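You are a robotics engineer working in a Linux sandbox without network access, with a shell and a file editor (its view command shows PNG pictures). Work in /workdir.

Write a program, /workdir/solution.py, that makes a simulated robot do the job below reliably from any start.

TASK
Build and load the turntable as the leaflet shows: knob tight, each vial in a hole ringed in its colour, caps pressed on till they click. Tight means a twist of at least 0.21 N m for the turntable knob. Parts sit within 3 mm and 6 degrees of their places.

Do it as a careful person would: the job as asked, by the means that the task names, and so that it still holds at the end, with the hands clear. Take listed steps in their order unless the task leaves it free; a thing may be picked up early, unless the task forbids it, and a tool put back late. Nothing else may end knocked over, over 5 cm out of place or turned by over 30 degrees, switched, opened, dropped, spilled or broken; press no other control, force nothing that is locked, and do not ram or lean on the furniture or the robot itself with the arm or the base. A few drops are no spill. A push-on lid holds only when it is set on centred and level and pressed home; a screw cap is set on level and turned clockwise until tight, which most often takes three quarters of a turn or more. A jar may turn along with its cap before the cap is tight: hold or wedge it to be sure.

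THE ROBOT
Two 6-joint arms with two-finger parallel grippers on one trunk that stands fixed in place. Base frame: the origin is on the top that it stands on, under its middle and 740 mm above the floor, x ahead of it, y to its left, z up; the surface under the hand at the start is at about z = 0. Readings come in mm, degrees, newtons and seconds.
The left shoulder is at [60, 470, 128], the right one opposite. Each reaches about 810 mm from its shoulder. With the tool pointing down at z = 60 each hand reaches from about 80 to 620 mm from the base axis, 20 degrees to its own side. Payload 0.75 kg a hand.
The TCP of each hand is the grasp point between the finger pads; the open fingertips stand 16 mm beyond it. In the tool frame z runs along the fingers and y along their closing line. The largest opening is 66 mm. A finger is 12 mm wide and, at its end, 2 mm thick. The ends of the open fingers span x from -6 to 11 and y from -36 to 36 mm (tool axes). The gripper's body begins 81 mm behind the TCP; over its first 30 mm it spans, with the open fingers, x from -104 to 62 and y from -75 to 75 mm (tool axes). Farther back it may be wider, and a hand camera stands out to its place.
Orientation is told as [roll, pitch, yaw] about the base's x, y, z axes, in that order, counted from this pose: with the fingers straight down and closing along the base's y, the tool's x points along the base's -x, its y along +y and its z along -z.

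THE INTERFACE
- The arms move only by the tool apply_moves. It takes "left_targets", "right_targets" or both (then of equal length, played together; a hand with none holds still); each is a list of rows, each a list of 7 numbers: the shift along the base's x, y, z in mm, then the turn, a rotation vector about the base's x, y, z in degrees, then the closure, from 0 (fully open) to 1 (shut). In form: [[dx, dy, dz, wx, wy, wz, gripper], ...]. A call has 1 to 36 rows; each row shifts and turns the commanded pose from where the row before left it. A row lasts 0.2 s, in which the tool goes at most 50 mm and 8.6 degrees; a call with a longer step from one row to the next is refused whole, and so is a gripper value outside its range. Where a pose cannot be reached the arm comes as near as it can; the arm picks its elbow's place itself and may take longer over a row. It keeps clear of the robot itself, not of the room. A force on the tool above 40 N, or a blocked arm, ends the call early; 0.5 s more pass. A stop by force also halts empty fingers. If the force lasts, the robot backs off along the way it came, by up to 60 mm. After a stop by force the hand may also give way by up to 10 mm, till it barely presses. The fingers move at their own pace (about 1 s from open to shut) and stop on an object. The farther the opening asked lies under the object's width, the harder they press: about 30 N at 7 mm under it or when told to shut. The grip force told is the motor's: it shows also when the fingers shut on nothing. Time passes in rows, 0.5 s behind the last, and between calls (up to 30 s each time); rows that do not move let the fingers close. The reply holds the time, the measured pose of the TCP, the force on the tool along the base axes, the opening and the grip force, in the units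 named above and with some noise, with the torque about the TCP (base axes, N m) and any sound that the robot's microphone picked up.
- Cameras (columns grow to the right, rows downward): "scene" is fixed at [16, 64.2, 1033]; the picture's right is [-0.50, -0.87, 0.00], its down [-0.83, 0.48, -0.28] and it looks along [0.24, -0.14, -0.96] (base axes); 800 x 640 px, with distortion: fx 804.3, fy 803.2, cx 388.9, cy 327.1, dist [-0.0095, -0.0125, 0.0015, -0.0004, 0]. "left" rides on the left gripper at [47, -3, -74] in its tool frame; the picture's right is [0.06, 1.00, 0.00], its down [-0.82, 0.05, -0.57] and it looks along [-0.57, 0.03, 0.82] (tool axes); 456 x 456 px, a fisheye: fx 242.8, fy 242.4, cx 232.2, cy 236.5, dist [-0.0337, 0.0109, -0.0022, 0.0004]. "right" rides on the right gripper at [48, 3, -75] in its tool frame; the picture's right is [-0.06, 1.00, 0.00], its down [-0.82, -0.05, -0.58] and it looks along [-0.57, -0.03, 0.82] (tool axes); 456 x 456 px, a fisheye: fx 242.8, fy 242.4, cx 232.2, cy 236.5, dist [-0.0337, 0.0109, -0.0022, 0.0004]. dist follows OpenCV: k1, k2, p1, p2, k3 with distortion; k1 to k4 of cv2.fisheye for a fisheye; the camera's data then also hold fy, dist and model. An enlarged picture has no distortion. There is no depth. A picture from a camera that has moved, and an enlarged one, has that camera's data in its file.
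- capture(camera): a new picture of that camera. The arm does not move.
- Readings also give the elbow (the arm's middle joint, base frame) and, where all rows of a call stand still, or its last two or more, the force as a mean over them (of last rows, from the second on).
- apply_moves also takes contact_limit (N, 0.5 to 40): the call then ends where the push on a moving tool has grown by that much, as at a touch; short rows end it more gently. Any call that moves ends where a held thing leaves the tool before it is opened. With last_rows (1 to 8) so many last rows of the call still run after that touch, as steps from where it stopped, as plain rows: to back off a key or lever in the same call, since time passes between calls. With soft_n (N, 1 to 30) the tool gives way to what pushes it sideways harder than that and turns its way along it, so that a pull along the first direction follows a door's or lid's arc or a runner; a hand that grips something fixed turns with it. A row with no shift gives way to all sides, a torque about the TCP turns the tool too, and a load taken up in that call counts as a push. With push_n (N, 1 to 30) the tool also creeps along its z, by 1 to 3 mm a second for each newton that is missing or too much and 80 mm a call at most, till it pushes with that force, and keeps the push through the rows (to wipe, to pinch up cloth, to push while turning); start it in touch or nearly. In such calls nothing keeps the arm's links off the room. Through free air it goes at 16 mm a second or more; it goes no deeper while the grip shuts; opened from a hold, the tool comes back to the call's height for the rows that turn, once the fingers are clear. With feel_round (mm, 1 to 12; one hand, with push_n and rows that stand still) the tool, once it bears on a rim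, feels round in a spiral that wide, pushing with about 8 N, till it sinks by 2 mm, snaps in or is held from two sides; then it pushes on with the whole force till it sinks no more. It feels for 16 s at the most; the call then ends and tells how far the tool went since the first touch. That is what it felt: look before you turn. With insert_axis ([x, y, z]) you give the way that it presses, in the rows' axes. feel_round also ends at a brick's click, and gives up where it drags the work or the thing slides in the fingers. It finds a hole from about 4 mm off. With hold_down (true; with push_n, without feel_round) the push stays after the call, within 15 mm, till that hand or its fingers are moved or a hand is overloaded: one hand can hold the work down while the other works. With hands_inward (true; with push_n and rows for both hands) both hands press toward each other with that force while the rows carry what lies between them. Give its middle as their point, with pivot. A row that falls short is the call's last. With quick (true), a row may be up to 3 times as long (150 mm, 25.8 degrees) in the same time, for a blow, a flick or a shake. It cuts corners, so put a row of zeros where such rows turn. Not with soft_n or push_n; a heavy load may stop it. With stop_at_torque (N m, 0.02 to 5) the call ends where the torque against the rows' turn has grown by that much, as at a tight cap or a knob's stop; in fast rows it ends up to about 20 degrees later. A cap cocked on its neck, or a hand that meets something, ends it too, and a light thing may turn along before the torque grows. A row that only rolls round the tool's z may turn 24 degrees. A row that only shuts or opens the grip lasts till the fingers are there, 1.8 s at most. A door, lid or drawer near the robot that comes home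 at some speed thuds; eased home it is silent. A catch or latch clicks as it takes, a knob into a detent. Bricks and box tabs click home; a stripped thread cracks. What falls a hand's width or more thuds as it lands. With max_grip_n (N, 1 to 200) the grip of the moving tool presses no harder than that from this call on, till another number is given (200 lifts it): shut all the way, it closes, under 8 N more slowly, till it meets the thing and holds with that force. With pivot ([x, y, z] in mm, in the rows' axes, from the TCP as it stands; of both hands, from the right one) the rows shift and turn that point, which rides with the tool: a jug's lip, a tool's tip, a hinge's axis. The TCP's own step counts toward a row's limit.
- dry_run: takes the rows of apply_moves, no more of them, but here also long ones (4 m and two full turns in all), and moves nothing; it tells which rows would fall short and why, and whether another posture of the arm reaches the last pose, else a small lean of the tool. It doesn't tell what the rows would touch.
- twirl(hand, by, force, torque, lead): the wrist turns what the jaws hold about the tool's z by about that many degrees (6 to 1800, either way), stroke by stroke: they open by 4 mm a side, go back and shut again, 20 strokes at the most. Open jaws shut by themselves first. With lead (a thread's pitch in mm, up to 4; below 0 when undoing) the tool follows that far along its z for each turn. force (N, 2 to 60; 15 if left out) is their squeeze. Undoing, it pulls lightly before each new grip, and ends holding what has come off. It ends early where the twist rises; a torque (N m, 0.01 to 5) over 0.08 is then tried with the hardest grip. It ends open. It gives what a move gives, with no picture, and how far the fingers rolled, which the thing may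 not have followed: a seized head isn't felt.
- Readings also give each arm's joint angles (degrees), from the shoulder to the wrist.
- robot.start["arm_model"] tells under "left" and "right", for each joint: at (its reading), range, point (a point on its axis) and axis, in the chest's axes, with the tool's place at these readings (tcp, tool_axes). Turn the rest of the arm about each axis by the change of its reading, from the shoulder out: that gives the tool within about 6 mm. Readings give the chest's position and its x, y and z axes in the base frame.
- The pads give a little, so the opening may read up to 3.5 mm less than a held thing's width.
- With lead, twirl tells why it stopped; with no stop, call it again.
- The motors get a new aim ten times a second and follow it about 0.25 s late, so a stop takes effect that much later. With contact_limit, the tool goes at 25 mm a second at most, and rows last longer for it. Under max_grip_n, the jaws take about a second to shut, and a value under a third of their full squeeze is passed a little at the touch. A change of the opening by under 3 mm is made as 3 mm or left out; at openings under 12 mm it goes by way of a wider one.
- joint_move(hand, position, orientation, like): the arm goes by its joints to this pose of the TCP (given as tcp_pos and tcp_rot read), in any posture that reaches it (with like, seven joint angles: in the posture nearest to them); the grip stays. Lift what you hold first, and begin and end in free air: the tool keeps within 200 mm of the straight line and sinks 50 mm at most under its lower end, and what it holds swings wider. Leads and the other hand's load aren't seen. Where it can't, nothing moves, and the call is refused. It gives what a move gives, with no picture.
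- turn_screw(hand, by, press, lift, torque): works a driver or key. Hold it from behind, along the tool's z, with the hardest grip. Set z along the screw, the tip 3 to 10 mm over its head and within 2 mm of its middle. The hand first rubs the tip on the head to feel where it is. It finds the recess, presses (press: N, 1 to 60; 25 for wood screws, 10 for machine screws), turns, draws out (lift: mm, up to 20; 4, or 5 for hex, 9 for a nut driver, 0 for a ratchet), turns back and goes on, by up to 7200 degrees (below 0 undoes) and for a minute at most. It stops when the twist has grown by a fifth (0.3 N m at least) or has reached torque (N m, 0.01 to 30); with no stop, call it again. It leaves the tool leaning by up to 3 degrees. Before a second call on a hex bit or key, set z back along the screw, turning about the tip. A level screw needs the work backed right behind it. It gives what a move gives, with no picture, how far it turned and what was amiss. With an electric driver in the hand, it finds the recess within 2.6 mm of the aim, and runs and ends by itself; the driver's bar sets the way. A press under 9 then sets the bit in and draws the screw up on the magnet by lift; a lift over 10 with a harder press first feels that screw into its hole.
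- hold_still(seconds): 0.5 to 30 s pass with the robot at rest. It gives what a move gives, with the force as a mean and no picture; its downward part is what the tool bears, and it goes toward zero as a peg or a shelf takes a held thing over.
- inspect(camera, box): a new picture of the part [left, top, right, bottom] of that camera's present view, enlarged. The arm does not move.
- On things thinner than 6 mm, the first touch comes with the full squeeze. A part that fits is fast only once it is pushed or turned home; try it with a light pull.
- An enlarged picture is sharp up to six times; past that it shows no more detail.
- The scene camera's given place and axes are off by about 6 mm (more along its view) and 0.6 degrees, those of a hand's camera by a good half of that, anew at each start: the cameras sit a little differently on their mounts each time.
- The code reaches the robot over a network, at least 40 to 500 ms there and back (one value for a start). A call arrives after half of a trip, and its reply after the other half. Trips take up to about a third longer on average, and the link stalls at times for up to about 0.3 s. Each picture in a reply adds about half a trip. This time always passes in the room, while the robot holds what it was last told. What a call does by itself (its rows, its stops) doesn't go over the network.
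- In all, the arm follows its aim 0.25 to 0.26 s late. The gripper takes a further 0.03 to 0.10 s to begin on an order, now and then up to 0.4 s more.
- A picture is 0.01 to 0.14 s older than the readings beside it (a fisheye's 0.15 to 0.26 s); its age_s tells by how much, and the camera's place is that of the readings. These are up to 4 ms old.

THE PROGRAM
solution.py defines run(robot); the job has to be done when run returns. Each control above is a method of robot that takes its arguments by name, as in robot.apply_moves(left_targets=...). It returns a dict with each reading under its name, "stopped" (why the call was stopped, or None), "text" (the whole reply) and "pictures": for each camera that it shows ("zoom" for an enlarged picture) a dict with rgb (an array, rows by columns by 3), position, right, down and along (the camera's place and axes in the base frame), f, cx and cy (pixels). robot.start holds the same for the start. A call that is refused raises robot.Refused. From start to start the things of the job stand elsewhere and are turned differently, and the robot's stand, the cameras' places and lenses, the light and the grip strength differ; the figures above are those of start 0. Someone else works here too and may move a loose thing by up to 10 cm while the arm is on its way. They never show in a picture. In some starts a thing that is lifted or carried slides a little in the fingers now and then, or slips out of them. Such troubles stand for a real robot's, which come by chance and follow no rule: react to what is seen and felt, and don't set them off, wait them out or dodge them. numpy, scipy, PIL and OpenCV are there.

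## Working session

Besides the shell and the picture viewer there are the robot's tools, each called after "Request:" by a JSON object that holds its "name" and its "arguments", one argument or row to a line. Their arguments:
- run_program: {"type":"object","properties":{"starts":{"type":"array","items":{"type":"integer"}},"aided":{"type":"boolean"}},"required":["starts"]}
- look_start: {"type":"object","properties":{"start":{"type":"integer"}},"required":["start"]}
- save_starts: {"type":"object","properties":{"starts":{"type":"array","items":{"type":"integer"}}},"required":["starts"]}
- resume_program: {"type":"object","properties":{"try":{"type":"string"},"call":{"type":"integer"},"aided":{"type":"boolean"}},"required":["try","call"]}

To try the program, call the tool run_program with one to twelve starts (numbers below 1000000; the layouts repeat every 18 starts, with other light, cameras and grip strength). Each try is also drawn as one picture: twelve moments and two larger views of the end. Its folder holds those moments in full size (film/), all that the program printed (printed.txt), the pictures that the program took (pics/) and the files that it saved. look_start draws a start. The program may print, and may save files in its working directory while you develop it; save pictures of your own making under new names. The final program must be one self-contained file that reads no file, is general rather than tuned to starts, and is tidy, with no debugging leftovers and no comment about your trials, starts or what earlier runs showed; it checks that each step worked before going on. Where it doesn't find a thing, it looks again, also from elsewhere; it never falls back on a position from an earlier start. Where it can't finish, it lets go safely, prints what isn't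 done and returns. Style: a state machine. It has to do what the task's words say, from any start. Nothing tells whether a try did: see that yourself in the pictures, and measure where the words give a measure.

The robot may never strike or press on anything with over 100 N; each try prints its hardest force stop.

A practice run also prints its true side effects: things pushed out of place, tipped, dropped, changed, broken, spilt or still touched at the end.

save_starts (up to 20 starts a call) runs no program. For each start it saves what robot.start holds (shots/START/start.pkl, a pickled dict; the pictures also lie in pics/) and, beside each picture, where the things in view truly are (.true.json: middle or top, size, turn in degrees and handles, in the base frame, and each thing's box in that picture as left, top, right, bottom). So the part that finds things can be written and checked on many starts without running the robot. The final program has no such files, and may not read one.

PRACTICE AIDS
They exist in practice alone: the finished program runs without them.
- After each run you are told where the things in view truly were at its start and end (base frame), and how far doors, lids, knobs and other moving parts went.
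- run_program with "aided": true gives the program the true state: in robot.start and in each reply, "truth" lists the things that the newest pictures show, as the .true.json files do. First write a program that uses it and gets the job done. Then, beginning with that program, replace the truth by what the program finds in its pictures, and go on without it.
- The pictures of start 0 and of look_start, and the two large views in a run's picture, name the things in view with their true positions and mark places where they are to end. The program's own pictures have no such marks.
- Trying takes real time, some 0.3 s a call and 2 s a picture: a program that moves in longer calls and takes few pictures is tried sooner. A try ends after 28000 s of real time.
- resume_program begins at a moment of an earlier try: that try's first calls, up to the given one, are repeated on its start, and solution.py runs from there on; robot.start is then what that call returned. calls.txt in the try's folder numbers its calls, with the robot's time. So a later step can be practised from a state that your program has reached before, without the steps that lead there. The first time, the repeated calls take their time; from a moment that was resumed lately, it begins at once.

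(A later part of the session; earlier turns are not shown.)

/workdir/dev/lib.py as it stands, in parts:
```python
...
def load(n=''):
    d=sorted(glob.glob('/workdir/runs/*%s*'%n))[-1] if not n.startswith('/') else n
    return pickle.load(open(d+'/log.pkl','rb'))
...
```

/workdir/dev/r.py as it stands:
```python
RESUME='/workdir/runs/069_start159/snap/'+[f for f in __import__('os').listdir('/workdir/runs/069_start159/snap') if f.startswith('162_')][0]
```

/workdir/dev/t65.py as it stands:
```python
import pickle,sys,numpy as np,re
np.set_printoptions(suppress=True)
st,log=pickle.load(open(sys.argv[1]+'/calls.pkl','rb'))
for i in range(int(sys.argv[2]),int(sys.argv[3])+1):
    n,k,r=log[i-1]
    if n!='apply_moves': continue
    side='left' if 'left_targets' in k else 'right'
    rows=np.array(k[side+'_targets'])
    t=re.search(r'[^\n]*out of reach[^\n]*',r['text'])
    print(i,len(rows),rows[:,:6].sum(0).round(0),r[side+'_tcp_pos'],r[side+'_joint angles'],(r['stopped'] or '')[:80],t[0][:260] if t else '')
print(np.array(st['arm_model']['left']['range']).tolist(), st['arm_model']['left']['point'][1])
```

```bash
cd /workdir; cat src/i_job.py
```

```text
# ---------------------------------------------------------------- the job, state by state

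# Views that calibrate an arm: the hand's roll and lean in degrees, and its distance from the disc.
CALIBRATION_VIEWS = ((0, 0, 150), (70, 0, 130), (-70, 15, 130), (20, -19, 140), (-20, 27, 130),
                     (110, 10, 170), (-40, 0, 170), (40, 27, 170))
# Sweeps over the table for a part that is missing: the hand's roll in degrees, and its distance.
SEARCHES = ((60, 150), (-70, 150), (140, 130))
# The pushes on a cap, in newtons, round by round.
PUSHES = ((17, 22), (18, 24), (22, 30))
ASKEW = 2.2                             # a cap this far off its hole sits on a vial that leans by some 5 degrees
BESIDE = 6.0                            # a held part this far off to the side has missed its place
# So near its seat a part may be let go; a spacer or a vial goes the rest of the way by itself.
DEEP_ENOUGH = dict(plate=3.5, cap=5.0, spacer=9.0, **dict.fromkeys(VIALS, 9.0))
ON_SPINDLE = 9.5                        # the spindle is inside a knob that is no higher than this over its seat
MOST_STEPS = 500
STROKE = 138 * DEG                      # the wrist turns the knob from minus this angle to plus
TIGHT = .26                             # N m as read: the 0.21 asked for, and the wrist's own friction
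MARGIN = .06                            # so much more twist is tried for, with up to four grips
HOLD_DOWN = (7, 7, 14)                  # N, grip by grip; a harder push holds the turntable, but lets the pads slip


class Job(Hands):
    """The state machine.  Each state does one step, checks it, and returns the next state.

    find_discs -> calibrate -> survey -> choose
    choose -> fetch -> place -> fill -> choose                          the plate
                       place -> check_seat -> fill                      a spacer, a vial
                       place -> turn_knob <-> check_knob -> fill        the knob
                       place -> check_cap <-> press_cap, then fill      a cap
    check_knob -> lift_knob -> put_aside -> choose                      the knob has missed the thread
    choose -> straighten -> choose                                      a vial leans in its hole
    choose -> draw_near -> choose                                       the turntable is too far off for the knob
    choose -> search -> choose                                          a part is missing
    choose -> (relay ->) salvage -> put_aside -> choose                 a part has fallen, or is hard to get at
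    choose -> resume -> check_seat, check_knob or check_cap             a part is in its place, but not fast
    choose -> review -> finish                                          nothing is left to do
    A Trouble in any state leads to recover, and from there to choose or finish.
    """

    def __init__(self, robot):
        super().__init__(robot)
        self.slot = self.part = self.plan = self.spot = self.pose = None
        self.searches = self.troubles = self.rounds = self.reviews = 0
        self.twists = []

    def find_discs(self):
        """Find the base, the leaflet and the plate roughly: in the scene picture, or else with a hand's camera."""
        world, view = self.world, self.scene()
        self.spot_discs(view, [300, 50], 300, 1)
        self.scout('base')
        if world.base is None:
            return self.finish
        world.leaflet = search_leaflet(view, world.base.p)
        if world.leaflet is None:       # look from nearer; until it shows, keep clear of all that is behind the base
            view = self.look_at(self.nearest(world.base.p), world.base.p, 240)
            world.leaflet = (view and search_leaflet(view, world.base.p)) or Pose(world.base.p + [DISC_R + 30, 0, 0])
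        self.scout('plate')
        return self.calibrate if world.colours else self.finish

    def calibrate(self):
        """View a disc from several sides with each hand, to learn where the fingers and cameras truly are."""
        world, calibration, rough = self.world, self.calibration, self.world.base.p
        for arm in self.arms[::-1]:
            near, far = sorted(('base', 'plate'), key=lambda name: norm(self.disc(name).p - arm.chain.shoulder))
            for view in CALIBRATION_VIEWS:
                if calibration.count(arm) < 5:
                    self.sight(arm, near, *view)
            if near == 'plate':
                self.sight(arm, far, 0, 27, 130)
        world.base = calibration.discs.get('base', world.base)
        if norm(world.base.p - rough) < 30:
            world.leaflet = world.leaflet.shifted(world.base.p - rough)
        plate, = world.of_kind('plate')
        plate.pose = calibration.discs.get('plate', plate.pose)
        dbg('cal', [(calibration.count(a), np.degrees(a.offsets)) for a in self.arms])
        return self.survey

    def survey(self):
        """Map the leaflet, the rack and all loose parts."""
        self.sight_leaflet()
        self.sweep(TABLE)
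        self.world.lay_out()
        dbg('found', {k: len(self.world.of_kind(k)) for k in NEEDED})
        return self.choose

    def choose(self):
        """Pick the next place to fill, a part for it, and the way to take that."""
        world = self.world
        self.slot = slot = world.next_slot()
        if slot is None:
            return self.review
        if slot.doubtful:
            return self.straighten
        if slot.kind == 'knob' and all(shortfall(world, arm, 5).any() for arm in self.arms):
            return self.draw_near
        if slot.begun:
            return self.resume
        if world.lacking() and self.searches <= len(SEARCHES):
            return self.search
        self.searches *= bool(world.lacking())
        seat, self.spot = world.seat(slot), None
        for part in world.parts:
            ways = part.posture != UPRIGHT and salvage_plans(world, self.arms, part)
            if ways and (part.kind == slot.kind or part.failures < 3 and ways[0].cost < BRUSH + 10):
                self.part, self.plan = part, ways[part.failures // 2 * 3 % len(ways)]
                dbg('== salvage', self.part.kind, self.part.posture, '->', self.plan.posture, self.plan.arm.side, self.plan.width, np.arccos(-self.plan.hand.R[2, 2]) / DEG, self.plan.cost, self.part.pose.p)
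                return self.salvage
        ready = [part for part in world.of_kind(slot.kind) if part.posture == UPRIGHT and not part.propped]
        for part in sorted(ready, key=lambda part: norm(part.pose.p - seat.p) + 500 * (part.failures - part.likeness)):
            ways = plans(world, self.arms, part, seat, slot)
            if ways:
                self.part, self.plan = part, ways[part.failures % len(ways)]
                dbg('==', slot.name, self.plan.arm.side, np.arccos(-self.plan.hand.R[2, 2]) / DEG, self.plan.cost, self.part.pose.p)
                return self.fetch
        return self.relay

    def search(self):
        """Look for missing parts: first round where one was last seen, then all over the table."""
        world = self.world
        dbg('search', self.searches, world.lacking(), world.last_seen)
        if 'plate' in world.lacking():
            self.scout('plate')
        if self.searches:
            roll, distance = SEARCHES[self.searches - 1]
            self.sweep(TABLE, roll * DEG, distance, lambda: not world.lacking())
        elif world.last_seen is not None:
            self.sweep(world.last_seen + NEARBY, enough=lambda: not world.lacking())
        self.searches += 1
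        return self.choose

    def relay(self):
        """No one grasp brings a part to its place: move it to where a second one does, or move what is in its way."""
        world, slot = self.world, self.slot
        slot.failures += 1
        seat, wanted = world.seat(slot), world.of_kind(slot.kind)
        neighbours = [part for part in world.parts if part.kind != 'plate' and part not in wanted
                      and any(norm(part.pose.p - other.pose.p) < 45 for other in wanted)]
        for part in (part for part in wanted + neighbours if part.posture == UPRIGHT):
            only_clearing = part.kind != slot.kind or part.propped
            for spot in world.free_spots(part.kind, (part.pose.p + 2 * seat.p) / 3, part)[:60:3]:
                spot = spot @ Pose(R=rot_z(part.pose.yaw))
                ways = plans(world, self.arms, part, spot)
                if ways and (only_clearing or plans(world, self.arms, Part(part.kind, spot), seat, slot)):
                    self.part, self.plan, self.spot = part, ways[0], spot
                    dbg('== relay', slot.name, part.kind, self.plan.arm.side, self.plan.cost, part.pose.p, spot.p)
                    return self.salvage
        for part in wanted + neighbours if slot.kind != 'plate' else ():
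            ways = salvage_plans(world, self.arms, part)
            if ways:
                self.part, self.plan = part, ways[part.failures % len(ways)]
                return self.salvage
        slot.failures += PATIENCE // 2
        raise Trouble(f'no part for the {slot.name} is to be had')

    def salvage(self):
        """Take a part that is to be put down elsewhere on the table."""
        self.part.failures += 1
        self.take(self.plan, self.part)
        return self.put_aside

    def fetch(self):
        """Take the part for the next place."""
        slot, arm = self.slot, self.plan.arm
        if slot.kind == 'plate' or self.watcher is None or slot.kind == 'spacer' and self.watcher is not arm:
            self.overview(arm, self.world.base.R @ self.plan.hand.R if slot.kind == 'plate' else arm.tool.R)
        self.part.failures += 1
        for hand in self.arms:
            hand.clicked = False
        self.take(self.plan, self.part)
        return self.place

    def place(self):
        """Put the held part in its place; a cap only loosely, the knob only onto the end of the spindle."""
        slot, self.rounds, self.twists = self.slot, 0, []
        slot.clicked = False
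        self.bring(slot)
        for attempt in range(5):
            self.offer(slot)
            foot = self.set_down(slot, 4 if slot.kind in ('knob', 'cap') else 7)
            if slot.kind == 'knob':
                if norm(foot[:2]) < (1.6 if foot[2] < ON_SPINDLE else 1.0 if attempt > 1 else 0):
                    self.held, slot.begun = None, True
                    return self.turn_knob
                continue
            if foot[2] > (5.0 if slot.kind == 'cap' else 3.5) and norm(foot[:2]) < BESIDE:
                foot = self.bear(slot, 8, .8, feel_round=3)
            if foot[2] < DEEP_ENOUGH[slot.kind] and norm(foot[:2]) < BESIDE:
                slot.begun = True
                self.let_go(22 if slot.kind == 'cap' else HOVER)
                return dict(plate=self.fill, cap=self.check_cap).get(slot.kind, self.check_seat)
            self.rise(self.held.arm, self.entry(slot).p[2] + 8 - self.held.place.p[2])
        slot.doubtful = slot.kind == 'cap'
        raise Trouble(f'the {slot.name} does not go in')

    def straighten(self):
        """Stand the vial under a cap's place upright, with two pinches crosswise to each other."""
        vial, plan = self.world.vial_at(self.slot), None
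        self.slot.doubtful = False
        for _ in range(2):
            ways = stances(self.world, self.arms, vial, 26, unlike=plan)
            if not ways:
                raise Trouble(f'no hand gets at the {vial.name}')
            plan = ways[0]
            dbg('== straighten', plan.arm.side, plan.cost, plan.hand.R[:, 1], np.arccos(-plan.hand.R[2, 2]) / DEG)
            self.pinch(plan, vial)
        return self.choose

    def draw_near(self):
        """Slide the turntable nearer by the plate's hub, since only an upright hand turns the knob."""
        world, slot = self.world, self.slot
        hub = next(other for other in world.slots if other.kind == 'plate')
        ways = dragging_plans(world, self.arms, hub)
        if not ways:
            raise Trouble('no hand gets at the turntable')
        plan = ways[slot.failures // 2 % len(ways)]
        slot.failures += 1
        dbg('== draw near', shortfall(world, plan.arm, SPARE), plan.arm.side, plan.cost, np.arccos(-plan.hand.R[2, 2]) / DEG)
        self.drag(plan, hub, shortfall(world, plan.arm, SPARE))
        self.overview(plan.arm, plan.arm.tool.R)
        return self.choose

    def resume(self):
        """Go back to a part that is in its place but not yet fast, or that may have dropped into it."""
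        slot, clicked = self.slot, any(arm.clicked for arm in self.arms)
        ways = stances(self.world, self.arms, slot)
        if not ways:
            raise Trouble(f'no hand gets at the {slot.name}')
        plan = ways[slot.failures % min(len(ways), 3)]
        plan.arm.closure, plan.arm.clicked, self.rounds, self.twists = 1 - 44 / FULL_GAP, clicked, 0, []
        self.overview(plan.arm, self.world.base.R @ plan.hand.R)
        self.travel(plan.arm, (self.world.seat(slot) @ plan.hand).raised(22))
        return dict(cap=self.check_cap, knob=self.check_knob).get(slot.kind, self.check_seat)

    def inspect(self):
        """Look at the part in its place: its height over the seat.  If it doesn't show, look twice from elsewhere."""
        slot = self.slot
        self.pose = self.seen_in_place(self.active, slot)
        if self.pose is None:
            slot.misses += 1
            slot.begun = slot.misses % 3 > 0
            self.world.last_seen = flat(self.world.seat(slot).p)
            raise Trouble(f'the {slot.name} is not in its place')
        slot.misses = 0
        return self.world.seat(slot).inv(self.pose.p)[2]

    def check_seat(self):
        """A spacer or a vial is done once it is seen in its place."""
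        self.inspect()
        return self.fill

    def fill(self):
        self.slot.begun, self.slot.filled = False, True
        return self.choose

    def check_cap(self):
        """A cap is on once it has been pressed and heard to take, and its vial stands upright."""
        slot = self.slot
        slot.clicked |= self.rounds > 0 and self.active.clicked
        self.inspect()
        if self.leaning(slot, self.pose) > ASKEW + 2 * (not slot.clicked) + .15 * slot.failures:
            slot.doubtful = True
            raise Trouble(f'the {self.world.vial_at(slot).name} leans')
        if slot.clicked:
            return self.fill
        if self.rounds == len(PUSHES):
            slot.failures += PATIENCE // 2
            raise Trouble('the cap does not click')
        return self.press_cap

    def press_cap(self):
        """Press the middle of the cap with the shut fingertips."""
        arm, top = self.active, self.pose.levelled(CAP_SEAT + HEIGHT['cap'])
        axes = arm.tool.R
        lowest = [2.75 - 5 * np.clip(axes[2, 0] / .15, -1, 1), 0, TIP]
        arm.grip(0)
        for _ in range(3):
            self.land(arm, Pose(lowest), Pose(top.raised(2).p, axes), 1.0)
            dbg('press', 4, arm.tool(lowest) - top.p, arm.force, arm.heard, arm.stopped)
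            if norm((arm.tool(lowest) - top.p)[:2]) < 2:
                break
        for push in PUSHES[self.rounds]:
            arm.press(push, arm.rest(10), touching=True)
            dbg('press', push, arm.tool(lowest) - top.p, arm.force, arm.heard, arm.stopped)
            if arm.clicked or norm((arm.tool(lowest) - top.p)[:2]) > 5:
                break
        self.rounds += 1
        arm.relax()
        self.rise(arm, 25)
        arm.grip(44)
        return self.check_cap

    def turn_knob(self):
        """One stroke of the wrist; where that runs into resistance low on the spindle, tighten."""
        arm = self.active
        seated = self.rounds and self.world.seat(self.slot).inv(self.pose.p)[2] < 3.5
        arm.relax(.6 * DEG)
        runs_free = arm.roll(STROKE, stop_at_torque=.15)
        dbg('stroke', arm.torque[2], arm.gap, self.world.seat(self.slot).inv(arm.tool.p), arm.stopped)
        self.twists = self.twists + [self.twist(arm)] if seated and not runs_free else []
        arm.relax()
        arm.grip(44)
        if arm.q[5] * arm.chain.clockwise > STROKE / 2:
            arm.roll(-STROKE)
        return self.check_knob

    def check_knob(self):
        """The knob is done when it is seated and tight; else take a new grip on it."""
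        arm, height = self.active, self.inspect()
        if height < 2 and max(self.twists, default=0) > TIGHT + MARGIN * (len(self.twists) < 4):
            self.rise(arm)
            return self.fill
        if self.leaning(self.slot, self.pose) > ASKEW or height > ON_SPINDLE and self.rounds > 1:
            return self.lift_knob
        self.rounds += 1
        if self.rounds > 18:
            self.slot.failures += PATIENCE // 2
            raise Trouble('the knob does not get tight')
        self.grip_knob(self.world.seat(self.slot)([0, 0, max(height, 0) + 22]))
        return self.turn_knob

    def lift_knob(self):
        """Take a knob that has missed the thread off the spindle, to begin anew with it."""
        arm, width, middle = self.active, 2 * RADIUS['knob'], self.pose(UP * HEIGHT['knob'] / 2)
        self.slot.failures += 1
        self.grip_knob(middle + UP * 14)
        if not self.holds(arm, width):
            raise Trouble('the fingers missed the knob')
        hold = arm.tool.inv @ Pose(middle - UP * HEIGHT['knob'] / 2)
        hold.p[1] = 0
        self.held, self.slot.begun = Held(arm, 'knob', hold, width, UPRIGHT), False
        self.rise(arm)
        self.check_hold()
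        return self.put_aside

    def grip_knob(self, point):
        """Shut the upright hand, as it is turned, with its TCP at a point."""
        arm = self.active
        tool = Pose(point, tool_axes(np.arctan2(-arm.tool.R[0, 1], arm.tool.R[1, 1]), 0))
        if norm((arm.tool.p - tool.p) * [1, 1, .4]) > 1.3:
            self.settle(arm, tool, 1.2)
        arm.grip(0)

    def twist(self, arm):
        """Turn the knob on slowly, pressing the turntable onto the table so that it stays: the highest twist."""
        highest, level = 0, arm.tool.p[2]
        for _ in range(10):
            rows = arm.rest(2) + [[0.0, 0.0, 0.0, *map(float, arm.reading.R[:, 2] * .6), arm.closure]] * 5 + arm.rest(2)
            arm.press(HOLD_DOWN[len(self.twists) % len(HOLD_DOWN)], rows, touching=True)
            dbg('twist %.2f' % arm.torque[2], arm.stopped, arm.heard, self.world.seat(self.slot).inv(arm.tool.p), arm.gap)
            if arm.tool.p[2] < level - 3:       # the pads slide down toward the hub, which would feel tight
                break
            highest = max(highest, arm.torque[2])
            if highest > TIGHT + MARGIN + .02 or highest > max(.15, arm.torque[2] + .06):
                break
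        return highest

    def put_aside(self):
        """Put the held part down on a free spot of the table."""
        held = self.held
        spots = [self.spot] if self.spot else self.world.free_spots(held.kind, held.place.p)[:90:3]
        self.spot = None
        costs = np.array([self.spin_costs(spot) + index / 10 for index, spot in enumerate(spots)])
        if np.isinf(costs.min(initial=np.inf)):
            raise Trouble(f'there is no room to put the {held.kind} down')
        index, spin = np.unravel_index(costs.argmin(), costs.shape)
        self.stand(spots[index] @ spun(spin))
        return self.choose

    def recover(self):
        """After a trouble: get the hand clear, put down what it holds, and choose anew."""
        world, slot, arm, held = self.world, self.slot, self.active, self.held
        self.troubles, self.watcher = self.troubles + 1, None
        if slot:
            slot.failures += 1
        if held and not self.holds(arm, held.width):
            slot.begun = held.kind == slot.kind != 'plate' and norm(self.foot(slot)[:2]) < 10
            world.last_seen, world.phantoms, self.held, self.searches = flat(held.place.p), [], None, 0
        if not self.held:
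            arm.grip(min(FULL_GAP, arm.gap + 12))
        self.rise(arm)
        if self.troubles > 4 * PATIENCE:
            return self.finish
        if self.held:
            return self.put_aside
        return self.choose if world.slots else self.find_discs

    def review(self):
        """Look the finished work over; go back to the knob or a cap that is not right in its place."""
        arm, self.reviews = self.active, self.reviews + 1
        slots = [slot for slot in self.world.slots if slot.filled and slot.kind in ('knob', 'cap')]
        if not slots or self.reviews > 2:
            return self.finish
        arm.closure = 0.0
        self.overview(arm, tool_axes(arm.heading(self.world.base.p), 0))
        for slot in slots:
            pose = self.seen_in_place(arm, slot)
            if pose is None or self.leaning(slot, pose) > ASKEW + .5:
                slot.begun, slot.filled = True, False
        return self.finish if all(slot.filled for slot in slots) else self.choose

    def finish(self):
        """Set down whatever is still held, and take both hands away."""
        if self.held:
            self.active.press(3, self.active.rest(30))
            self.let_go()
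        for arm in self.arms:
            self.park(arm)

    def work(self, state):
        for steps_left in range(MOST_STEPS, 0, -1):
            state = state if steps_left > 2 else self.finish
            dbg('state', state.__name__, self)
            try:
                state = state()
            except (Trouble, self.robot.Refused, ArithmeticError, LookupError, ValueError, cv2.error) as trouble:
                print(f'{state.__name__}: {trouble}')
                dbg('TROUBLE', trouble, self.active.stopped, self.active.heard, '' if isinstance(trouble, Trouble) else _tb.format_exc())
                state = self.recover
            if state is None:
                break
        undone = [slot.name for slot in self.world.slots if not slot.filled] if self.world.slots else ['everything']
        print('Not done: ' + ', '.join(undone) if undone else 'The turntable is built and loaded.')


def run(robot):
    job = Job(robot)
    job.work(job.find_discs)
```

```bash
cd /workdir; cat dev/t73.py; python3 dev/t65.py runs/069_start159 172 182; ls runs/069_start159 | head -30; cat dev/build.py
```

```text
import pickle,numpy as np,glob,re
np.set_printoptions(precision=1,suppress=True,linewidth=200)
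out=[]
for d in sorted(glob.glob('runs/05[6-9]_*')+glob.glob('runs/06*')):
    try: s,log=pickle.load(open(d+'/calls.pkl','rb'))
    except: continue
    for i,(n,k,r) in enumerate(log[:-4]):
        if k.get('feel_round') and isinstance(r,dict) and r['stopped'] is None:
            side='left' if 'left_targets' in k else 'right'; P=lambda j:np.array(log[j][2][side+'_tcp_pos']); R=lambda j:np.array(log[j][2][side+'_tcp_rot'])
            nx=[j for j in range(i+1,i+3) if log[j][0]=='apply_moves' and side+'_targets' in log[j][1] and np.sum(log[j][1][side+'_targets'],0)[2]>5]
            if nx:
                j=nx[0]; e=P(j)-P(j-1)-np.sum(log[j][1][side+'_targets'],0)[:3]
                went=re.search(r'first touch: (.*)',r['text']); 
                out.append((np.hypot(*e[:2]),d[5:],i+1,side[0],'stray',e,'moved',P(i)-P(i-1),'dt %.0f'%(r['t']-log[i-1][2]['t']),'gap %.0f'%r[side+'_finger_gap'],'let go' if j==i+2 else 'held',went and went[1],'F',np.array(r[side+'_contact_force'])))
out.sort(key=lambda o:-o[0])
for o in out[:22]+out[22::4]: print(*o[1:])
172 6 [-2. -1.  0. -0.  1. -0.] [294.8, -105.3, 95.9] [56.2, 24.2, 0.0, 82.1, 2.3, 82.7, 27.4]  
173 6 [ 3.  2. -0.  1. -1.  0.] [297.5, -102.4, 95.8] [56.2, 24.1, 0.0, 82.2, 2.2, 81.6, 27.4]  
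174 6 [-3. -2.  0. -0.  1. -0.] [295.9, -103.8, 96.1] [56.2, 24.1, 0.0, 82.2, 2.3, 82.2, 27.4]  
175 10 [ -1.  -1. -20.  -2.   1.  -0.] [293.8, -104.8, 89.8] [56.2, 25.0, 0.0, 82.1, 2.6, 82.7, 27.4]  
176 18 [0. 0. 0. 0. 0. 0.] [295.0, -104.4, 85.1] [56.1, 25.7, 0.0, 82.0, 2.6, 82.4, 27.4]  
177 4 [0. 0. 0. 0. 0. 0.] [294.7, -103.2, 60.8] [56.4, 26.8, 0.0, 84.9, 2.2, 77.5, 25.8]  
178 1 [0. 0. 0. 0. 0. 0.] [294.5, -103.0, 60.8] [56.4, 26.9, 0.0, 84.8, 2.3, 77.5, 25.7]  
179 10 [ 1.  1. 60.  1. -1. -0.] [278.7, -95.3, 102.1] [58.7, 24.1, 0.0, 81.1, 2.2, 84.3, 26.4]  
180 11 [-104.  -56.  -53.    5.   -7.   12.] [176.2, -149.1, 66.0] [71.0, 4.9, 0.0, 116.5, -1.9, 58.6, 27.7]  
[[-175.0, 175.0], [-104.0, 70.0], [0.0, 0.0], [2.0, 178.0], [-175.0, 175.0], [-105.0, 126.0], [-175.0, 175.0]] [60.0, 470.0, 0.0]
calls.pkl
calls.txt
dbg.txt
film
film.png
pics
printed.txt
snap
solution.py
import glob,sys
src=''.join(open(f).read().rstrip('\n')+'\n\n\n' for f in sorted(glob.glob('/workdir/src/[a-y]_*.py')))
if len(sys.argv)>1 and sys.argv[1]=='final':
    import re
    src=''.join(l for l in src.splitlines(True) if not l.lstrip().startswith('dbg('))
    open('/workdir/solution.py','w').write(src.rstrip('\n')+'\n')
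else:
    open('/workdir/solution.py','w').write(src+''.join(open(f).read() for f in sys.argv[1:])+open('/workdir/dev/harness.py').read())
compile(open('/workdir/solution.py').read(),'solution.py','exec')
import subprocess; print(subprocess.run('python3 -m pyflakes /workdir/solution.py 2>&1 | grep -v "No module" | head',shell=True,capture_output=True,text=True).stdout,'built')
```

```bash
cd /workdir; python3 - <<'E'
import pickle,numpy as np
s,log=pickle.load(open('runs/069_start159/calls.pkl','rb'))
for i in (174,175,176,177,178):
    n,k,r=log[i]; print(i+1,n,{a:b for a,b in k.items() if 'targets' not in a}); print(r['text'][:900]); print('---')
E
python3 dev/t73.py
```

```text
175 apply_moves {'contact_limit': 14.0}
t: 376.1
left_tcp_pos: [246.9, 451.5, 251.0]
left_tcp_rot: [-0.7, -0.2, -5.5]
left_contact_force: [0.2, -1.0, 0.1]
left_mean force: [0.3, 0.14, -0.07]
left_wrist_torque: [0.03, 0.01, 0.03]
left_finger_gap: 22.0
left_grasp_force: 0.1
left_joint angles: [4.8, -32.3, 0.0, 115.2, 0.7, 97.0, -0.7]
left_elbow: [-50.1, 479.1, 412.9]
right_tcp_pos: [293.8, -104.8, 89.8]
right_tcp_rot: [-2.4, 9.8, 28.0]
right_contact_force: [-1.8, -2.5, 7.1]
right_mean force: [-1.84, -2.96, 7.52]
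right_wrist_torque: [0.06, -0.05, 0.0]
right_finger_gap: 28.4
right_grasp_force: 32.6
right_joint angles: [56.2, 25.0, 0.0, 82.1, 2.6, 82.7, 27.4]
right_elbow: [161.1, -320.0, 375.0]
right joints allow a turn about the tool's z of: [140.0, -200.0]
chest position: [0.0, -0.0, 127.9]
chest axes: [[1.0, 0.0, 0.0001], [0.0, 1.0, 0.0], [-0.0001, 0.0, 1.0]]
---
176 apply_moves {'push_n': 7, 'insert_axis': [-0.0, -0.0, -1.0]}
t: 380.5
left_tcp_pos: [246.9, 451.6, 251.0]
left_tcp_rot: [-0.7, -0.2, -5.5]
left_contact_force: [0.5, -0.4, 0.5]
left_mean force: [0.25, -0.01, 0.07]
left_wrist_torque: [0.03, -0.03, -0.01]
left_finger_gap: 22.0
left_grasp_force: 0.1
left_joint angles: [4.8, -32.3, 0.0, 115.2, 0.7, 97.0, -0.7]
left_elbow: [-50.1, 479.1, 412.9]
right_tcp_pos: [295.0, -104.4, 85.1]
right_tcp_rot: [-2.5, 10.0, 27.9]
right_contact_force: [0.5, 1.2, 1.0]
right_mean force: [-1.07, -1.79, 6.3]
right_wrist_torque: [-0.02, 0.03, -0.02]
right_finger_gap: 28.4
right_grasp_force: 33.1
right_joint angles: [56.1, 25.7, 0.0, 82.0, 2.6, 82.4, 27.4]
right_elbow: [162.0, -318.0, 372.9]
right joints allow a turn about the tool's z of: [140.0, -200.0]
chest position: [0.0, -0.0, 127.9]
chest axes: [[1.0, 0.0, 0.0], [0.0, 1.0, 0.0], [0.0, 0.0, 1.0]]
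---
177 apply_moves {'push_n': 8, 'insert_axis': [-0.0, -0.0, -1.0], 'feel_round': 3}
t: 399.5
left_tcp_pos: [246.9, 451.6, 251.1]
left_tcp_rot: [-0.7, -0.2, -5.5]
left_contact_force: [0.6, -0.3, 0.4]
left_mean force: [0.09, -0.11, 0.04]
left_wrist_torque: [0.04, 0.02, -0.02]
left_finger_gap: 22.0
left_grasp_force: 0.0
left_joint angles: [4.7, -32.4, 0.0, 115.2, 0.7, 97.0, -0.7]
left_elbow: [-50.1, 479.1, 412.9]
right_tcp_pos: [294.7, -103.2, 60.8]
right_tcp_rot: [-2.2, 9.2, 29.8]
right_contact_force: [3.9, -4.4, 6.7]
right_mean force: [0.06, -0.55, 7.56]
right_wrist_torque: [-0.06, 0.17, 0.02]
right_finger_gap: 28.4
right_grasp_force: 32.6
right_joint angles: [56.4, 26.8, 0.0, 84.9, 2.2, 77.5, 25.8]
right_elbow: [164.2, -313.0, 368.9]
right joints allow a turn about the tool's z of: [150.0, -200.0]
the right tool went since the first touch: [-0.6, 0.8, 0.0]
chest position: [0.0, -0.0, 127.9]
chest axes: [[1.0, 0.0, 0.0001], [0.0, 1.0, 0.0], [-0.0001, 0.0, 1.0]]
---
178 apply_moves {}
t: 401.0
left_tcp_pos: [246.9, 451.6, 251.1]
left_tcp_rot: [-0.7, -0.2, -5.5]
left_contact_force: [0.9, -1.3, -0.6]
left_mean force: [0.27, -0.39, 0.16]
left_wrist_torque: [0.0, 0.0, -0.02]
left_finger_gap: 22.0
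left_grasp_force: 0.0
left_joint angles: [4.7, -32.4, 0.0, 115.2, 0.7, 97.0, -0.7]
left_elbow: [-50.1, 479.1, 412.9]
right_tcp_pos: [294.5, -103.0, 60.8]
right_tcp_rot: [-2.1, 9.2, 29.7]
right_contact_force: [0.2, -0.2, 0.3]
right_mean force: [-0.46, -0.71, -0.01]
right_wrist_torque: [0.04, -0.05, -0.04]
right_finger_gap: 39.2
right_grasp_force: 0.0
right_joint angles: [56.4, 26.9, 0.0, 84.8, 2.3, 77.5, 25.7]
right_elbow: [164.2, -313.0, 368.9]
right joints allow a turn about the tool's z of: [150.0, -190.0]
chest position: [0.0, -0.0, 127.9]
chest axes: [[1.0, 0.0, 0.0], [0.0, 1.0, 0.0], [0.0, 0.0, 1.0]]
---
179 apply_moves {}
t: 403.8
left_tcp_pos: [246.8, 451.6, 251.1]
left_tcp_rot: [-0.7, -0.2, -5.5]
left_contact_force: [-0.3, 0.1, 0.6]
left_mean force: [0.0, -0.02, 0.08]
left_wrist_torque: [-0.02, -0.01, -0.02]
left_finger_gap: 22.0
left_grasp_force: 0.0
left_joint angles: [4.7, -32.4, 0.0, 115.2, 0.7, 97.0, -0.7]
left_elbow: [-50.1, 479.1, 412.9]
right_tcp_pos: [278.7, -95.3, 102.1]
right_tcp_rot: [-2.3, 9.4, 31.7]
right_contact_force: [1.0, 0.3, -2.3]
right_mean force: [0.24, 0.0, -2.08]
right_wrist_torque: [0.05, -0.04, 0.01]
right_finger_gap: 39.2
right_grasp_force: 0.0
right_joint angles: [58.7, 24.1, 0.0, 81.1, 2.2, 84.3, 26.4]
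right_elbow: [152.0, -319.0, 378.1]
right joints allow a turn about the tool's z of: [140.0, -200.0]
chest position: [0.0, -0.0, 127.9]
chest axes: [[1.0, 0.0, 0.0], [0.0, 1.0, 0.0], [0.0, 0.0, 1.0]]
---
057_start100 394 r stray [-31.9  27.9 -19. ] moved [ -1.8  -0.3 -14.7] dt 18 gap 19 let go [-1.9, 0.3, 0.0] F [  4.4 -10.3   5.7]
069_start162 390 r stray [-30.5  22.  -24.1] moved [ -1.9  -0.6 -15.6] dt 18 gap 18 let go [-1.7, 0.0, 0.0] F [ -0.4 -13.9  11.8]
069_start168 428 r stray [-31.    5.9 -20.4] moved [ -2.5   0.4 -15.3] dt 18 gap 19 let go [-2.8, -0.1, 0.1] F [10.2  3.   6.6]
060_start110 386 r stray [-25.4  17.  -24. ] moved [ -1.7  -0.8 -14.8] dt 18 gap 19 let go [-2.0, -1.0, 0.0] F [ -1.6 -13.1  10.1]
057_start93 307 l stray [ 23.1  11.8 -26.8] moved [ -0.3  -0.1 -10.8] dt 18 gap 19 let go [0.0, 0.0, -0.3] F [-7.   3.5  7.1]
060_start112 350 r stray [-25.    1.8 -16.9] moved [-3.  -2.  -6.3] dt 18 gap 19 let go [-2.8, -1.5, -0.4] F [10.9  4.6  7.1]
064_start142 423 r stray [-22.6   9.8 -16.3] moved [ -2.7  -1.3 -15.7] dt 19 gap 19 let go [-2.3, -1.1, -0.1] F [14.4 -0.2  8.2]
060_start117 349 l stray [-20.9  -7.4 -22.2] moved [ 0.2 -0.2 -2. ] dt 17 gap 19 held [0.2, -0.1, -2.1] F [ 4.6  1.5 12.5]
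063_start122 437 r stray [ 18.1 -10.2 -10.5] moved [  1.4  -0.8 -18.6] dt 18 gap 19 let go [0.9, -0.7, -0.1] F [-7.3 -5.5  9.1]
060_start110 444 r stray [-18.8   6.  -30.1] moved [ -3.1  -0.6 -18.3] dt 18 gap 19 let go [-2.9, -0.3, 0.1] F [ 0.7 -6.4  9.7]
069_start160 299 l stray [ 17.    8.1 -29.7] moved [-0.4  2.1 -3.3] dt 18 gap 19 let go [-0.2, 2.1, -0.1] F [-5.2  8.9  8. ]
069_start159 177 r stray [-17.2   7.  -18.5] moved [ -0.3   1.2 -24.3] dt 19 gap 28 let go [-0.6, 0.8, 0.0] F [ 3.9 -4.4  6.7]
063_start127 100 r stray [-16.    6.5 -19.9] moved [-1.6 -0.4 -4.3] dt 17 gap 12 let go [-1.5, -1.2, -0.1] F [ 0.5 -8.7  8.2]
063_start128 437 r stray [-15.6   3.7 -28.2] moved [ -2.2  -1.1 -18.9] dt 18 gap 19 let go [-2.4, -1.0, -0.1] F [ 1.4 -4.5  9. ]
064_start136 202 r stray [-15.7  -1.5 -19.8] moved [-2.  -1.3  0.2] dt 17 gap 28 held [-2.1, -1.2, 0.2] F [9.7 5.6 5.5]
060_start115 397 r stray [-13.8  -0.7 -16.2] moved [ -1.7  -2.  -15.7] dt 18 gap 19 let go [-2.2, -1.8, -0.1] F [8.1 3.  8.4]
066_start154 431 r stray [  4.2 -12.3 -21.4] moved [-0.5 -0.4 -1.4] dt 17 gap 19 held [-0.5, -0.5, -1.3] F [1.3 5.8 9.1]
069_start164 312 r stray [-10.9   6.  -17.6] moved [ -1.3  -0.7 -12.4] dt 18 gap 19 let go [-1.3, -0.4, -0.2] F [ 1.9 -4.9 11.3]
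063_start130 444 r stray [ -8.9   7.8 -24.3] moved [ -0.4   0.2 -13. ] dt 18 gap 19 let go [-0.3, 0.4, -0.3] F [ -5.  -12.4   7.9]
057_start95 322 r stray [-10.8   3.5 -19.4] moved [ -0.9  -1.2 -16.3] dt 18 gap 19 let go [-0.4, -1.1, -0.5] F [-1.3 -7.2 11.9]
066_start153 312 l stray [-10.1   4.3 -23.1] moved [-0.3  0.6 -1.1] dt 17 gap 19 held [-0.3, 0.5, -1.1] F [ 5.6 -6.5  9.3]
064_start136 212 r stray [  1.  -10.7 -16.8] moved [-0.3  3.4 -0.1] dt 17 gap 28 held [-0.1, 3.1, 0.1] F [-0.1  4.7  9. ]
063_start131 396 r stray [ 8.6 -4.8 -8.8] moved [ 1.6 -0.9 -6.2] dt 18 gap 19 let go [1.6, -0.9, 0.0] F [-4.8 -4.2  4.7]
057_start101 414 r stray [ -5.1  -5.1 -24.4] moved [-1.7 -3.4 -2.8] dt 17 gap 19 held [-1.5, -3.4, -2.7] F [1.8 4.6 8.4]
057_start99 355 l stray [  2.7   5.9 -21.4] moved [-1.9  2.5 -1. ] dt 17 gap 19 held [-1.8, 2.6, -0.8] F [-2.   2.8  5. ]
064_start136 194 r stray [ -4.9   0.7 -17. ] moved [-1.4  0.3 -0.1] dt 17 gap 28 held [-1.4, 0.1, -0.1] F [-3.4 -7.9  8.7]
063_start128 315 r stray [  0.3  -4.3 -18.8] moved [-0.6 -1.2 -5.3] dt 17 gap 19 held [-0.6, -1.1, -5.3] F [-3.8 -3.4  6.5]
063_start126 408 r stray [-1.2 -2.4 -7.3] moved [-2.  -0.6 -8.4] dt 18 gap 19 let go [-1.9, -0.2, -0.4] F [6.2 0.4 7.1]
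```

```bash
cd /workdir; cat > dev/x2.py <<'E'
def resumed(job,name):
    R=job.robot; c=1-39/66
    def show(tag,r): print(tag,r['right_tcp_pos'],r['right_tcp_rot'],r['right_contact_force'],r['right_joint angles'],r['stopped'],'%.1f'%r['t']); return r
    r=show('start',R.start)
    try:
        r=show('jm',R.joint_move(hand='right',position=list(r['right_tcp_pos']),orientation=list(r['right_tcp_rot']),like=list(r['right_joint angles'])))
        print(r['text'][-500:])
    except R.Refused as e: print('refused',e)
    show('open',R.apply_moves(right_targets=[[0,0,0,0,0,0,c]]))
    for k in range(3): show('rise',R.apply_moves(right_targets=[[0,0,10,0,0,0,c]]+[[0,0,0,0,0,0,c]]*4))
E
python3 dev/build.py dev/r.py dev/x2.py
```

```text
 built
```

Request:
{"name": "resume_program", "arguments": {
  "try": "runs/069_start159",
  "call": 177
}}

```text
start 159: the program ran to its end; ended at 408 s after 5 calls; force stops 0; side effects: none; picture: runs/071_start159/film.png
truly, at the start (base frame, mm): turntable base middle [316.0, -167.0, 35.0], turned 178.0 degrees; brass spacer middle [50.0, -119.0, 8.0], turned 76.0 degrees; brass spacer middle [137.0, 56.0, 8.0], turned -8.0 degrees; brass spacer middle [112.0, 213.0, 8.0], turned -125.0 degrees; hole plate middle [344.0, 53.0, 9.0], turned -21.0 degrees; blue banded vial middle [466.0, -365.0, 23.0], turned 23.0 degrees; orange banded vial middle [444.0, -461.0, 23.0], turned -14.0 degrees; green banded vial middle [92.0, -283.0, 23.0], turned -111.0 degrees; orange banded vial middle [205.0, -409.0, 23.0], turned -105.0 degrees; green banded vial middle [158.0, -51.0, 23.0], turned -24.0 degrees; blue banded vial middle [219.0, -479.0, 23.0], turned 43.0 degrees; turntable knob middle [174.0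, -149.0, 8.0], turned -135.0 degrees; snap cap middle [182.0, 42.0, 6.0], turned -95.0 degrees; snap cap middle [129.0, -229.0, 6.0], turned 114.0 degrees; snap cap middle [265.0, -409.0, 6.0], turned 3.0 degrees; snap cap middle [515.0, -369.0, 6.0], turned -75.0 degrees
truly, at the end (base frame, mm): turntable base middle [290.0, -105.0, 35.0], turned 179.0 degrees; brass spacer middle [258.0, -93.0, 32.0], turned 21.0 degrees; brass spacer middle [323.0, -93.0, 32.0], turned -174.0 degrees; hole plate middle [289.0, -104.0, 49.0], turned 179.0 degrees; blue banded vial middle [466.0, -365.0, 23.0], turned 23.0 degrees; orange banded vial middle [444.0, -461.0, 23.0], turned -14.0 degrees; green banded vial middle [92.0, -283.0, 23.0], turned -111.0 degrees; orange banded vial middle [205.0, -409.0, 23.0], turned -105.0 degrees; green banded vial middle [158.0, -51.0, 23.0], turned -24.0 degrees; blue banded vial middle [219.0, -479.0, 23.0], turned 43.0 degrees; turntable knob middle [174.0, -149.0, 8.0], turned -135.0 degrees; snap cap middle [182.0, 42.0, 6.0], turned -95.0 degrees; snap cap middle [129.0, -229.0, 6.0], turned 114.0 degrees; snap cap middle [265.0, -409.0, 6.0], turned 3.0 degrees; snap cap middle [515.0, -369.0, 6.0], turned -75.0 degrees; snap cap middle [272.0, -500.0, 6.0], turned 31.0 degrees
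start [294.9, -103.2, 60.8] [-2.2, 9.2, 29.8] [4.0, -5.0, 7.5] [56.4, 26.8, 0.0, 84.9, 2.2, 77.5, 25.8] None 399.5
jm [294.9, -103.2, 60.7] [-2.2, 9.2, 29.8] [-0.3, 0.7, 7.2] [56.4, 26.9, 0.0, 84.9, 2.2, 77.5, 25.8] None 400.4
orce: 0.1
left_joint angles: [4.7, -32.4, 0.0, 115.2, 0.7, 97.0, -0.7]
left_elbow: [-50.1, 479.0, 413.0]
right_tcp_pos: [294.9, -103.2, 60.7]
right_tcp_rot: [-2.2, 9.2, 29.8]
right_contact_force: [-0.3, 0.7, 7.2]
right_wrist_torque: [-0.1, 0.12, 0.0]
right_finger_gap: 28.4
right_grasp_force: 33.1
right_joint angles: [56.4, 26.9, 0.0, 84.9, 2.2, 77.5, 25.8]
right_elbow: [163.9, -313.0, 369.1]
chest position: [0.0, -0.0, 127.9]
chest axes: [[1.0, 0.0, 0.0001], [0.0, 1.0, 0.0], [-0.0001, 0.0, 1.0]]
open [294.7, -103.0, 60.8] [-2.1, 9.2, 29.7] [-0.6, -1.2, -0.2] [56.4, 26.9, 0.0, 84.8, 2.3, 77.5, 25.7] None 402.5
rise [292.5, -106.1, 62.5] [-2.7, 10.3, 29.7] [-2.7, -1.5, -0.2] [56.4, 26.9, 0.0, 84.6, 2.3, 79.0, 25.7] None 404.2
rise [291.7, -107.5, 66.3] [-3.0, 11.0, 29.7] [-0.5, -0.6, -0.9] [56.4, 26.9, 0.0, 83.9, 2.3, 80.5, 25.7] None 406.0
rise [292.4, -106.7, 73.0] [-3.2, 11.4, 29.7] [-0.1, -0.2, -1.8] [56.4, 26.8, 0.0, 82.7, 2.3, 82.1, 25.7] None 407.7
calls 5 real 3
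```

```bash
cd /workdir; cat runs/070_start159/printed.txt; grep -n "bear\|entry" runs/069_start162/dbg.txt | head -40; python3 dev/t65.py runs/069_start162 387 394
```

```text
start [294.9, -103.2, 60.8] [-2.2, 9.2, 29.8] [4.0, -5.0, 7.5] None 399.5
every row is in reach
press [294.9, -103.2, 60.8] [-2.2, 9.2, 29.8] [4.2, -3.7, 4.8] None 400.9
open [294.7, -102.9, 60.8] [-2.2, 9.2, 29.8] [-0.3, -0.7, 0.0] None 402.4
rise [286.3, -102.2, 61.7] [-2.6, 10.2, 31.0] [0.5, -3.2, -3.0] None 404.2
rise [284.6, -103.2, 65.6] [-3.0, 11.0, 31.1] [1.2, -3.5, -2.8] None 405.9
rise [283.1, -102.3, 72.8] [-3.3, 11.6, 31.1] [0.7, -2.5, -3.5] None 407.7
calls 6 real 4
20:[94] entry [ 1.3 -0.2 22.4]  [ 0.4 -0.7  1.2]
21:[95] bear 7 [-0.0 -0.6 -0.3]  [-1.2 -2.8  5.0] 
39:[121] entry [-0.1 -0.6 22.0]  [-0.4  0.2  0.1]
40:[122] bear 7 [-0.3  0.3  0.1]  [-4.0  4.0  5.4] 
55:[143] entry [ 0.3 -0.3 22.9]  [-0.2  0.2 -0.4]
56:[144] bear 7 [-0.5 -0.3  0.4]  [-0.7  2.0  5.3] 
77:[170] entry [-0.3 -0.4 25.1]  [-3.4  3.3 -1.7]
78:[171] bear 7 [0.2 0.3 0.6]  [-2.7  2.6 12.4] 
95:[196] entry [ 0.6 -1.0 12.2]  [-2.3 -5.2  3.0]
96:[197] bear 4 [ 0.7 -1.2 12.2]  [-0.2 -1.6  4.6] 
107:[208] entry [ 0.1  0.9 11.3]  [-1.2 -1.2  1.2]
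108:[209] bear 4 [0.6 1.2 8.8]  [-0.9 -1.9 12.7] 
167:[317] entry [ 0.0  0.4 16.9]  [-0.9 -1.0  0.0]
168:[318] bear 7 [-0.1 -0.5 -0.1]  [-1.6 -2.3  6.3] 
186:[342] entry [-0.2 -1.8 19.3]  [-1.3 -2.4 -0.6]
187:[343] bear 7 [-0.2 -1.4 18.4]  [-3.0 -3.6 10.2] 
188:[344] bear 8 [-0.4 -1.2 -0.4] stopped in row 4: it sank and bears again, or is held from two sides [-2.4 -2.4  1.0] 
201:[363] entry [-0.4  1.7 19.1]  [-1.0  0.7  2.7]
202:[364] bear 7 [-0.5  0.1 -0.2]  [0.4 1.0 5.6] 
220:[388] entry [ 1.1 -0.1 20.5]  [-1.2 -2.0  0.2]
221:[389] bear 7 [-0.1 -0.9 15.2]  [-0.8 -0.1  1.7] 
222:[390] bear 8 [ 1.0  0.1 -0.4]  [ -0.4 -13.9  11.8] 
240:[414] entry [-0.6 -1.8 18.8]  [-6.7 -5.5  2.4]
241:[415] bear 7 [ 0.3 -2.2  0.0]  [-1.0 -1.5  7.1] 
261:[441] entry [-1.3  0.5 20.4]  [0.1 0.0 0.2]
262:[442] bear 7 [-0.7 -0.2 -1.0]  [0.7 0.6 8.3] 
281:[467] entry [-0.9 -0.3  7.1]  [-1.2 -0.9  1.2]
282:[468] bear 4 [-0.5 -0.7  0.6]  [-1.8 -2.3  1.5] 
302:[498] entry [-0.0 -0.1  8.1]  [0.6 0.3 1.4]
303:[499] bear 4 [ 0.1 -0.4  0.1]  [-1.1 -2.0  3.3] 
327:[533] entry [-0.8  0.4  7.8]  [-0.9 -0.2  0.1]
328:[534] bear 4 [-1.2 -2.1 -0.6]  [ 0.1 -0.5  7.9] 
350:[566] entry [-0.2 -0.7  6.9]  [-1.7 -1.7  0.1]
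351:[567] bear 4 [-0.4 -1.3 -0.5]  [-0.3 -0.7  6.7] 
386:[610] entry [-0.2 -1.2  5.3]  [-3.9 -5.8 -1.7]
387:[611] bear 4 [-0.7 -2.5  0.0]  [-2.1 -3.0  1.9] 
410:[644] entry [-0.7  0.1  5.9]  [-1.7 -3.4 -0.3]
411:[645] bear 4 [-1.9 -3.1 -0.5]  [-2.0 -1.9  6.2] 
387 6 [-1.  1. -0.  0.  0. -0.] [389.4, -70.1, 86.6] [50.4, 37.3, 0.0, 61.2, 0.3, 83.7, 2.3]  
388 6 [-0. -0. -6. -1.  0. -0.] [388.2, -69.4, 83.7] [50.5, 37.6, 0.0, 61.2, 0.4, 83.7, 2.4]  
389 15 [0. 0. 0. 0. 0. 0.] [389.5, -69.0, 78.3] [50.4, 38.0, 0.0, 61.7, 0.5, 82.8, 2.4]  
390 4 [0. 0. 0. 0. 0. 0.] [387.6, -69.6, 62.7] [51.0, 38.1, 0.0, 64.4, -0.7, 79.6, 5.9]  
391 1 [0. 0. 0. 0. 0. 0.] [384.9, -65.9, 60.1] [51.4, 38.5, 0.0, 64.3, -0.6, 79.4, 5.1]  
392 11 [ 0.  1. 63.  2. -1.  0.] [354.7, -43.4, 99.2] [55.1, 37.3, 0.0, 58.9, 0.6, 86.4, 6.4]  
394 15 [-252. -273.  -34.  -10.    5.   27.] [107.3, -314.8, 87.7] [73.0, -22.4, 0.0, 141.3, 0.1, 73.1, -2.5]  
[[-175.0, 175.0], [-104.0, 70.0], [0.0, 0.0], [2.0, 178.0], [-175.0, 175.0], [-105.0, 126.0], [-175.0, 175.0]] [60.0, 470.0, 0.0]
```

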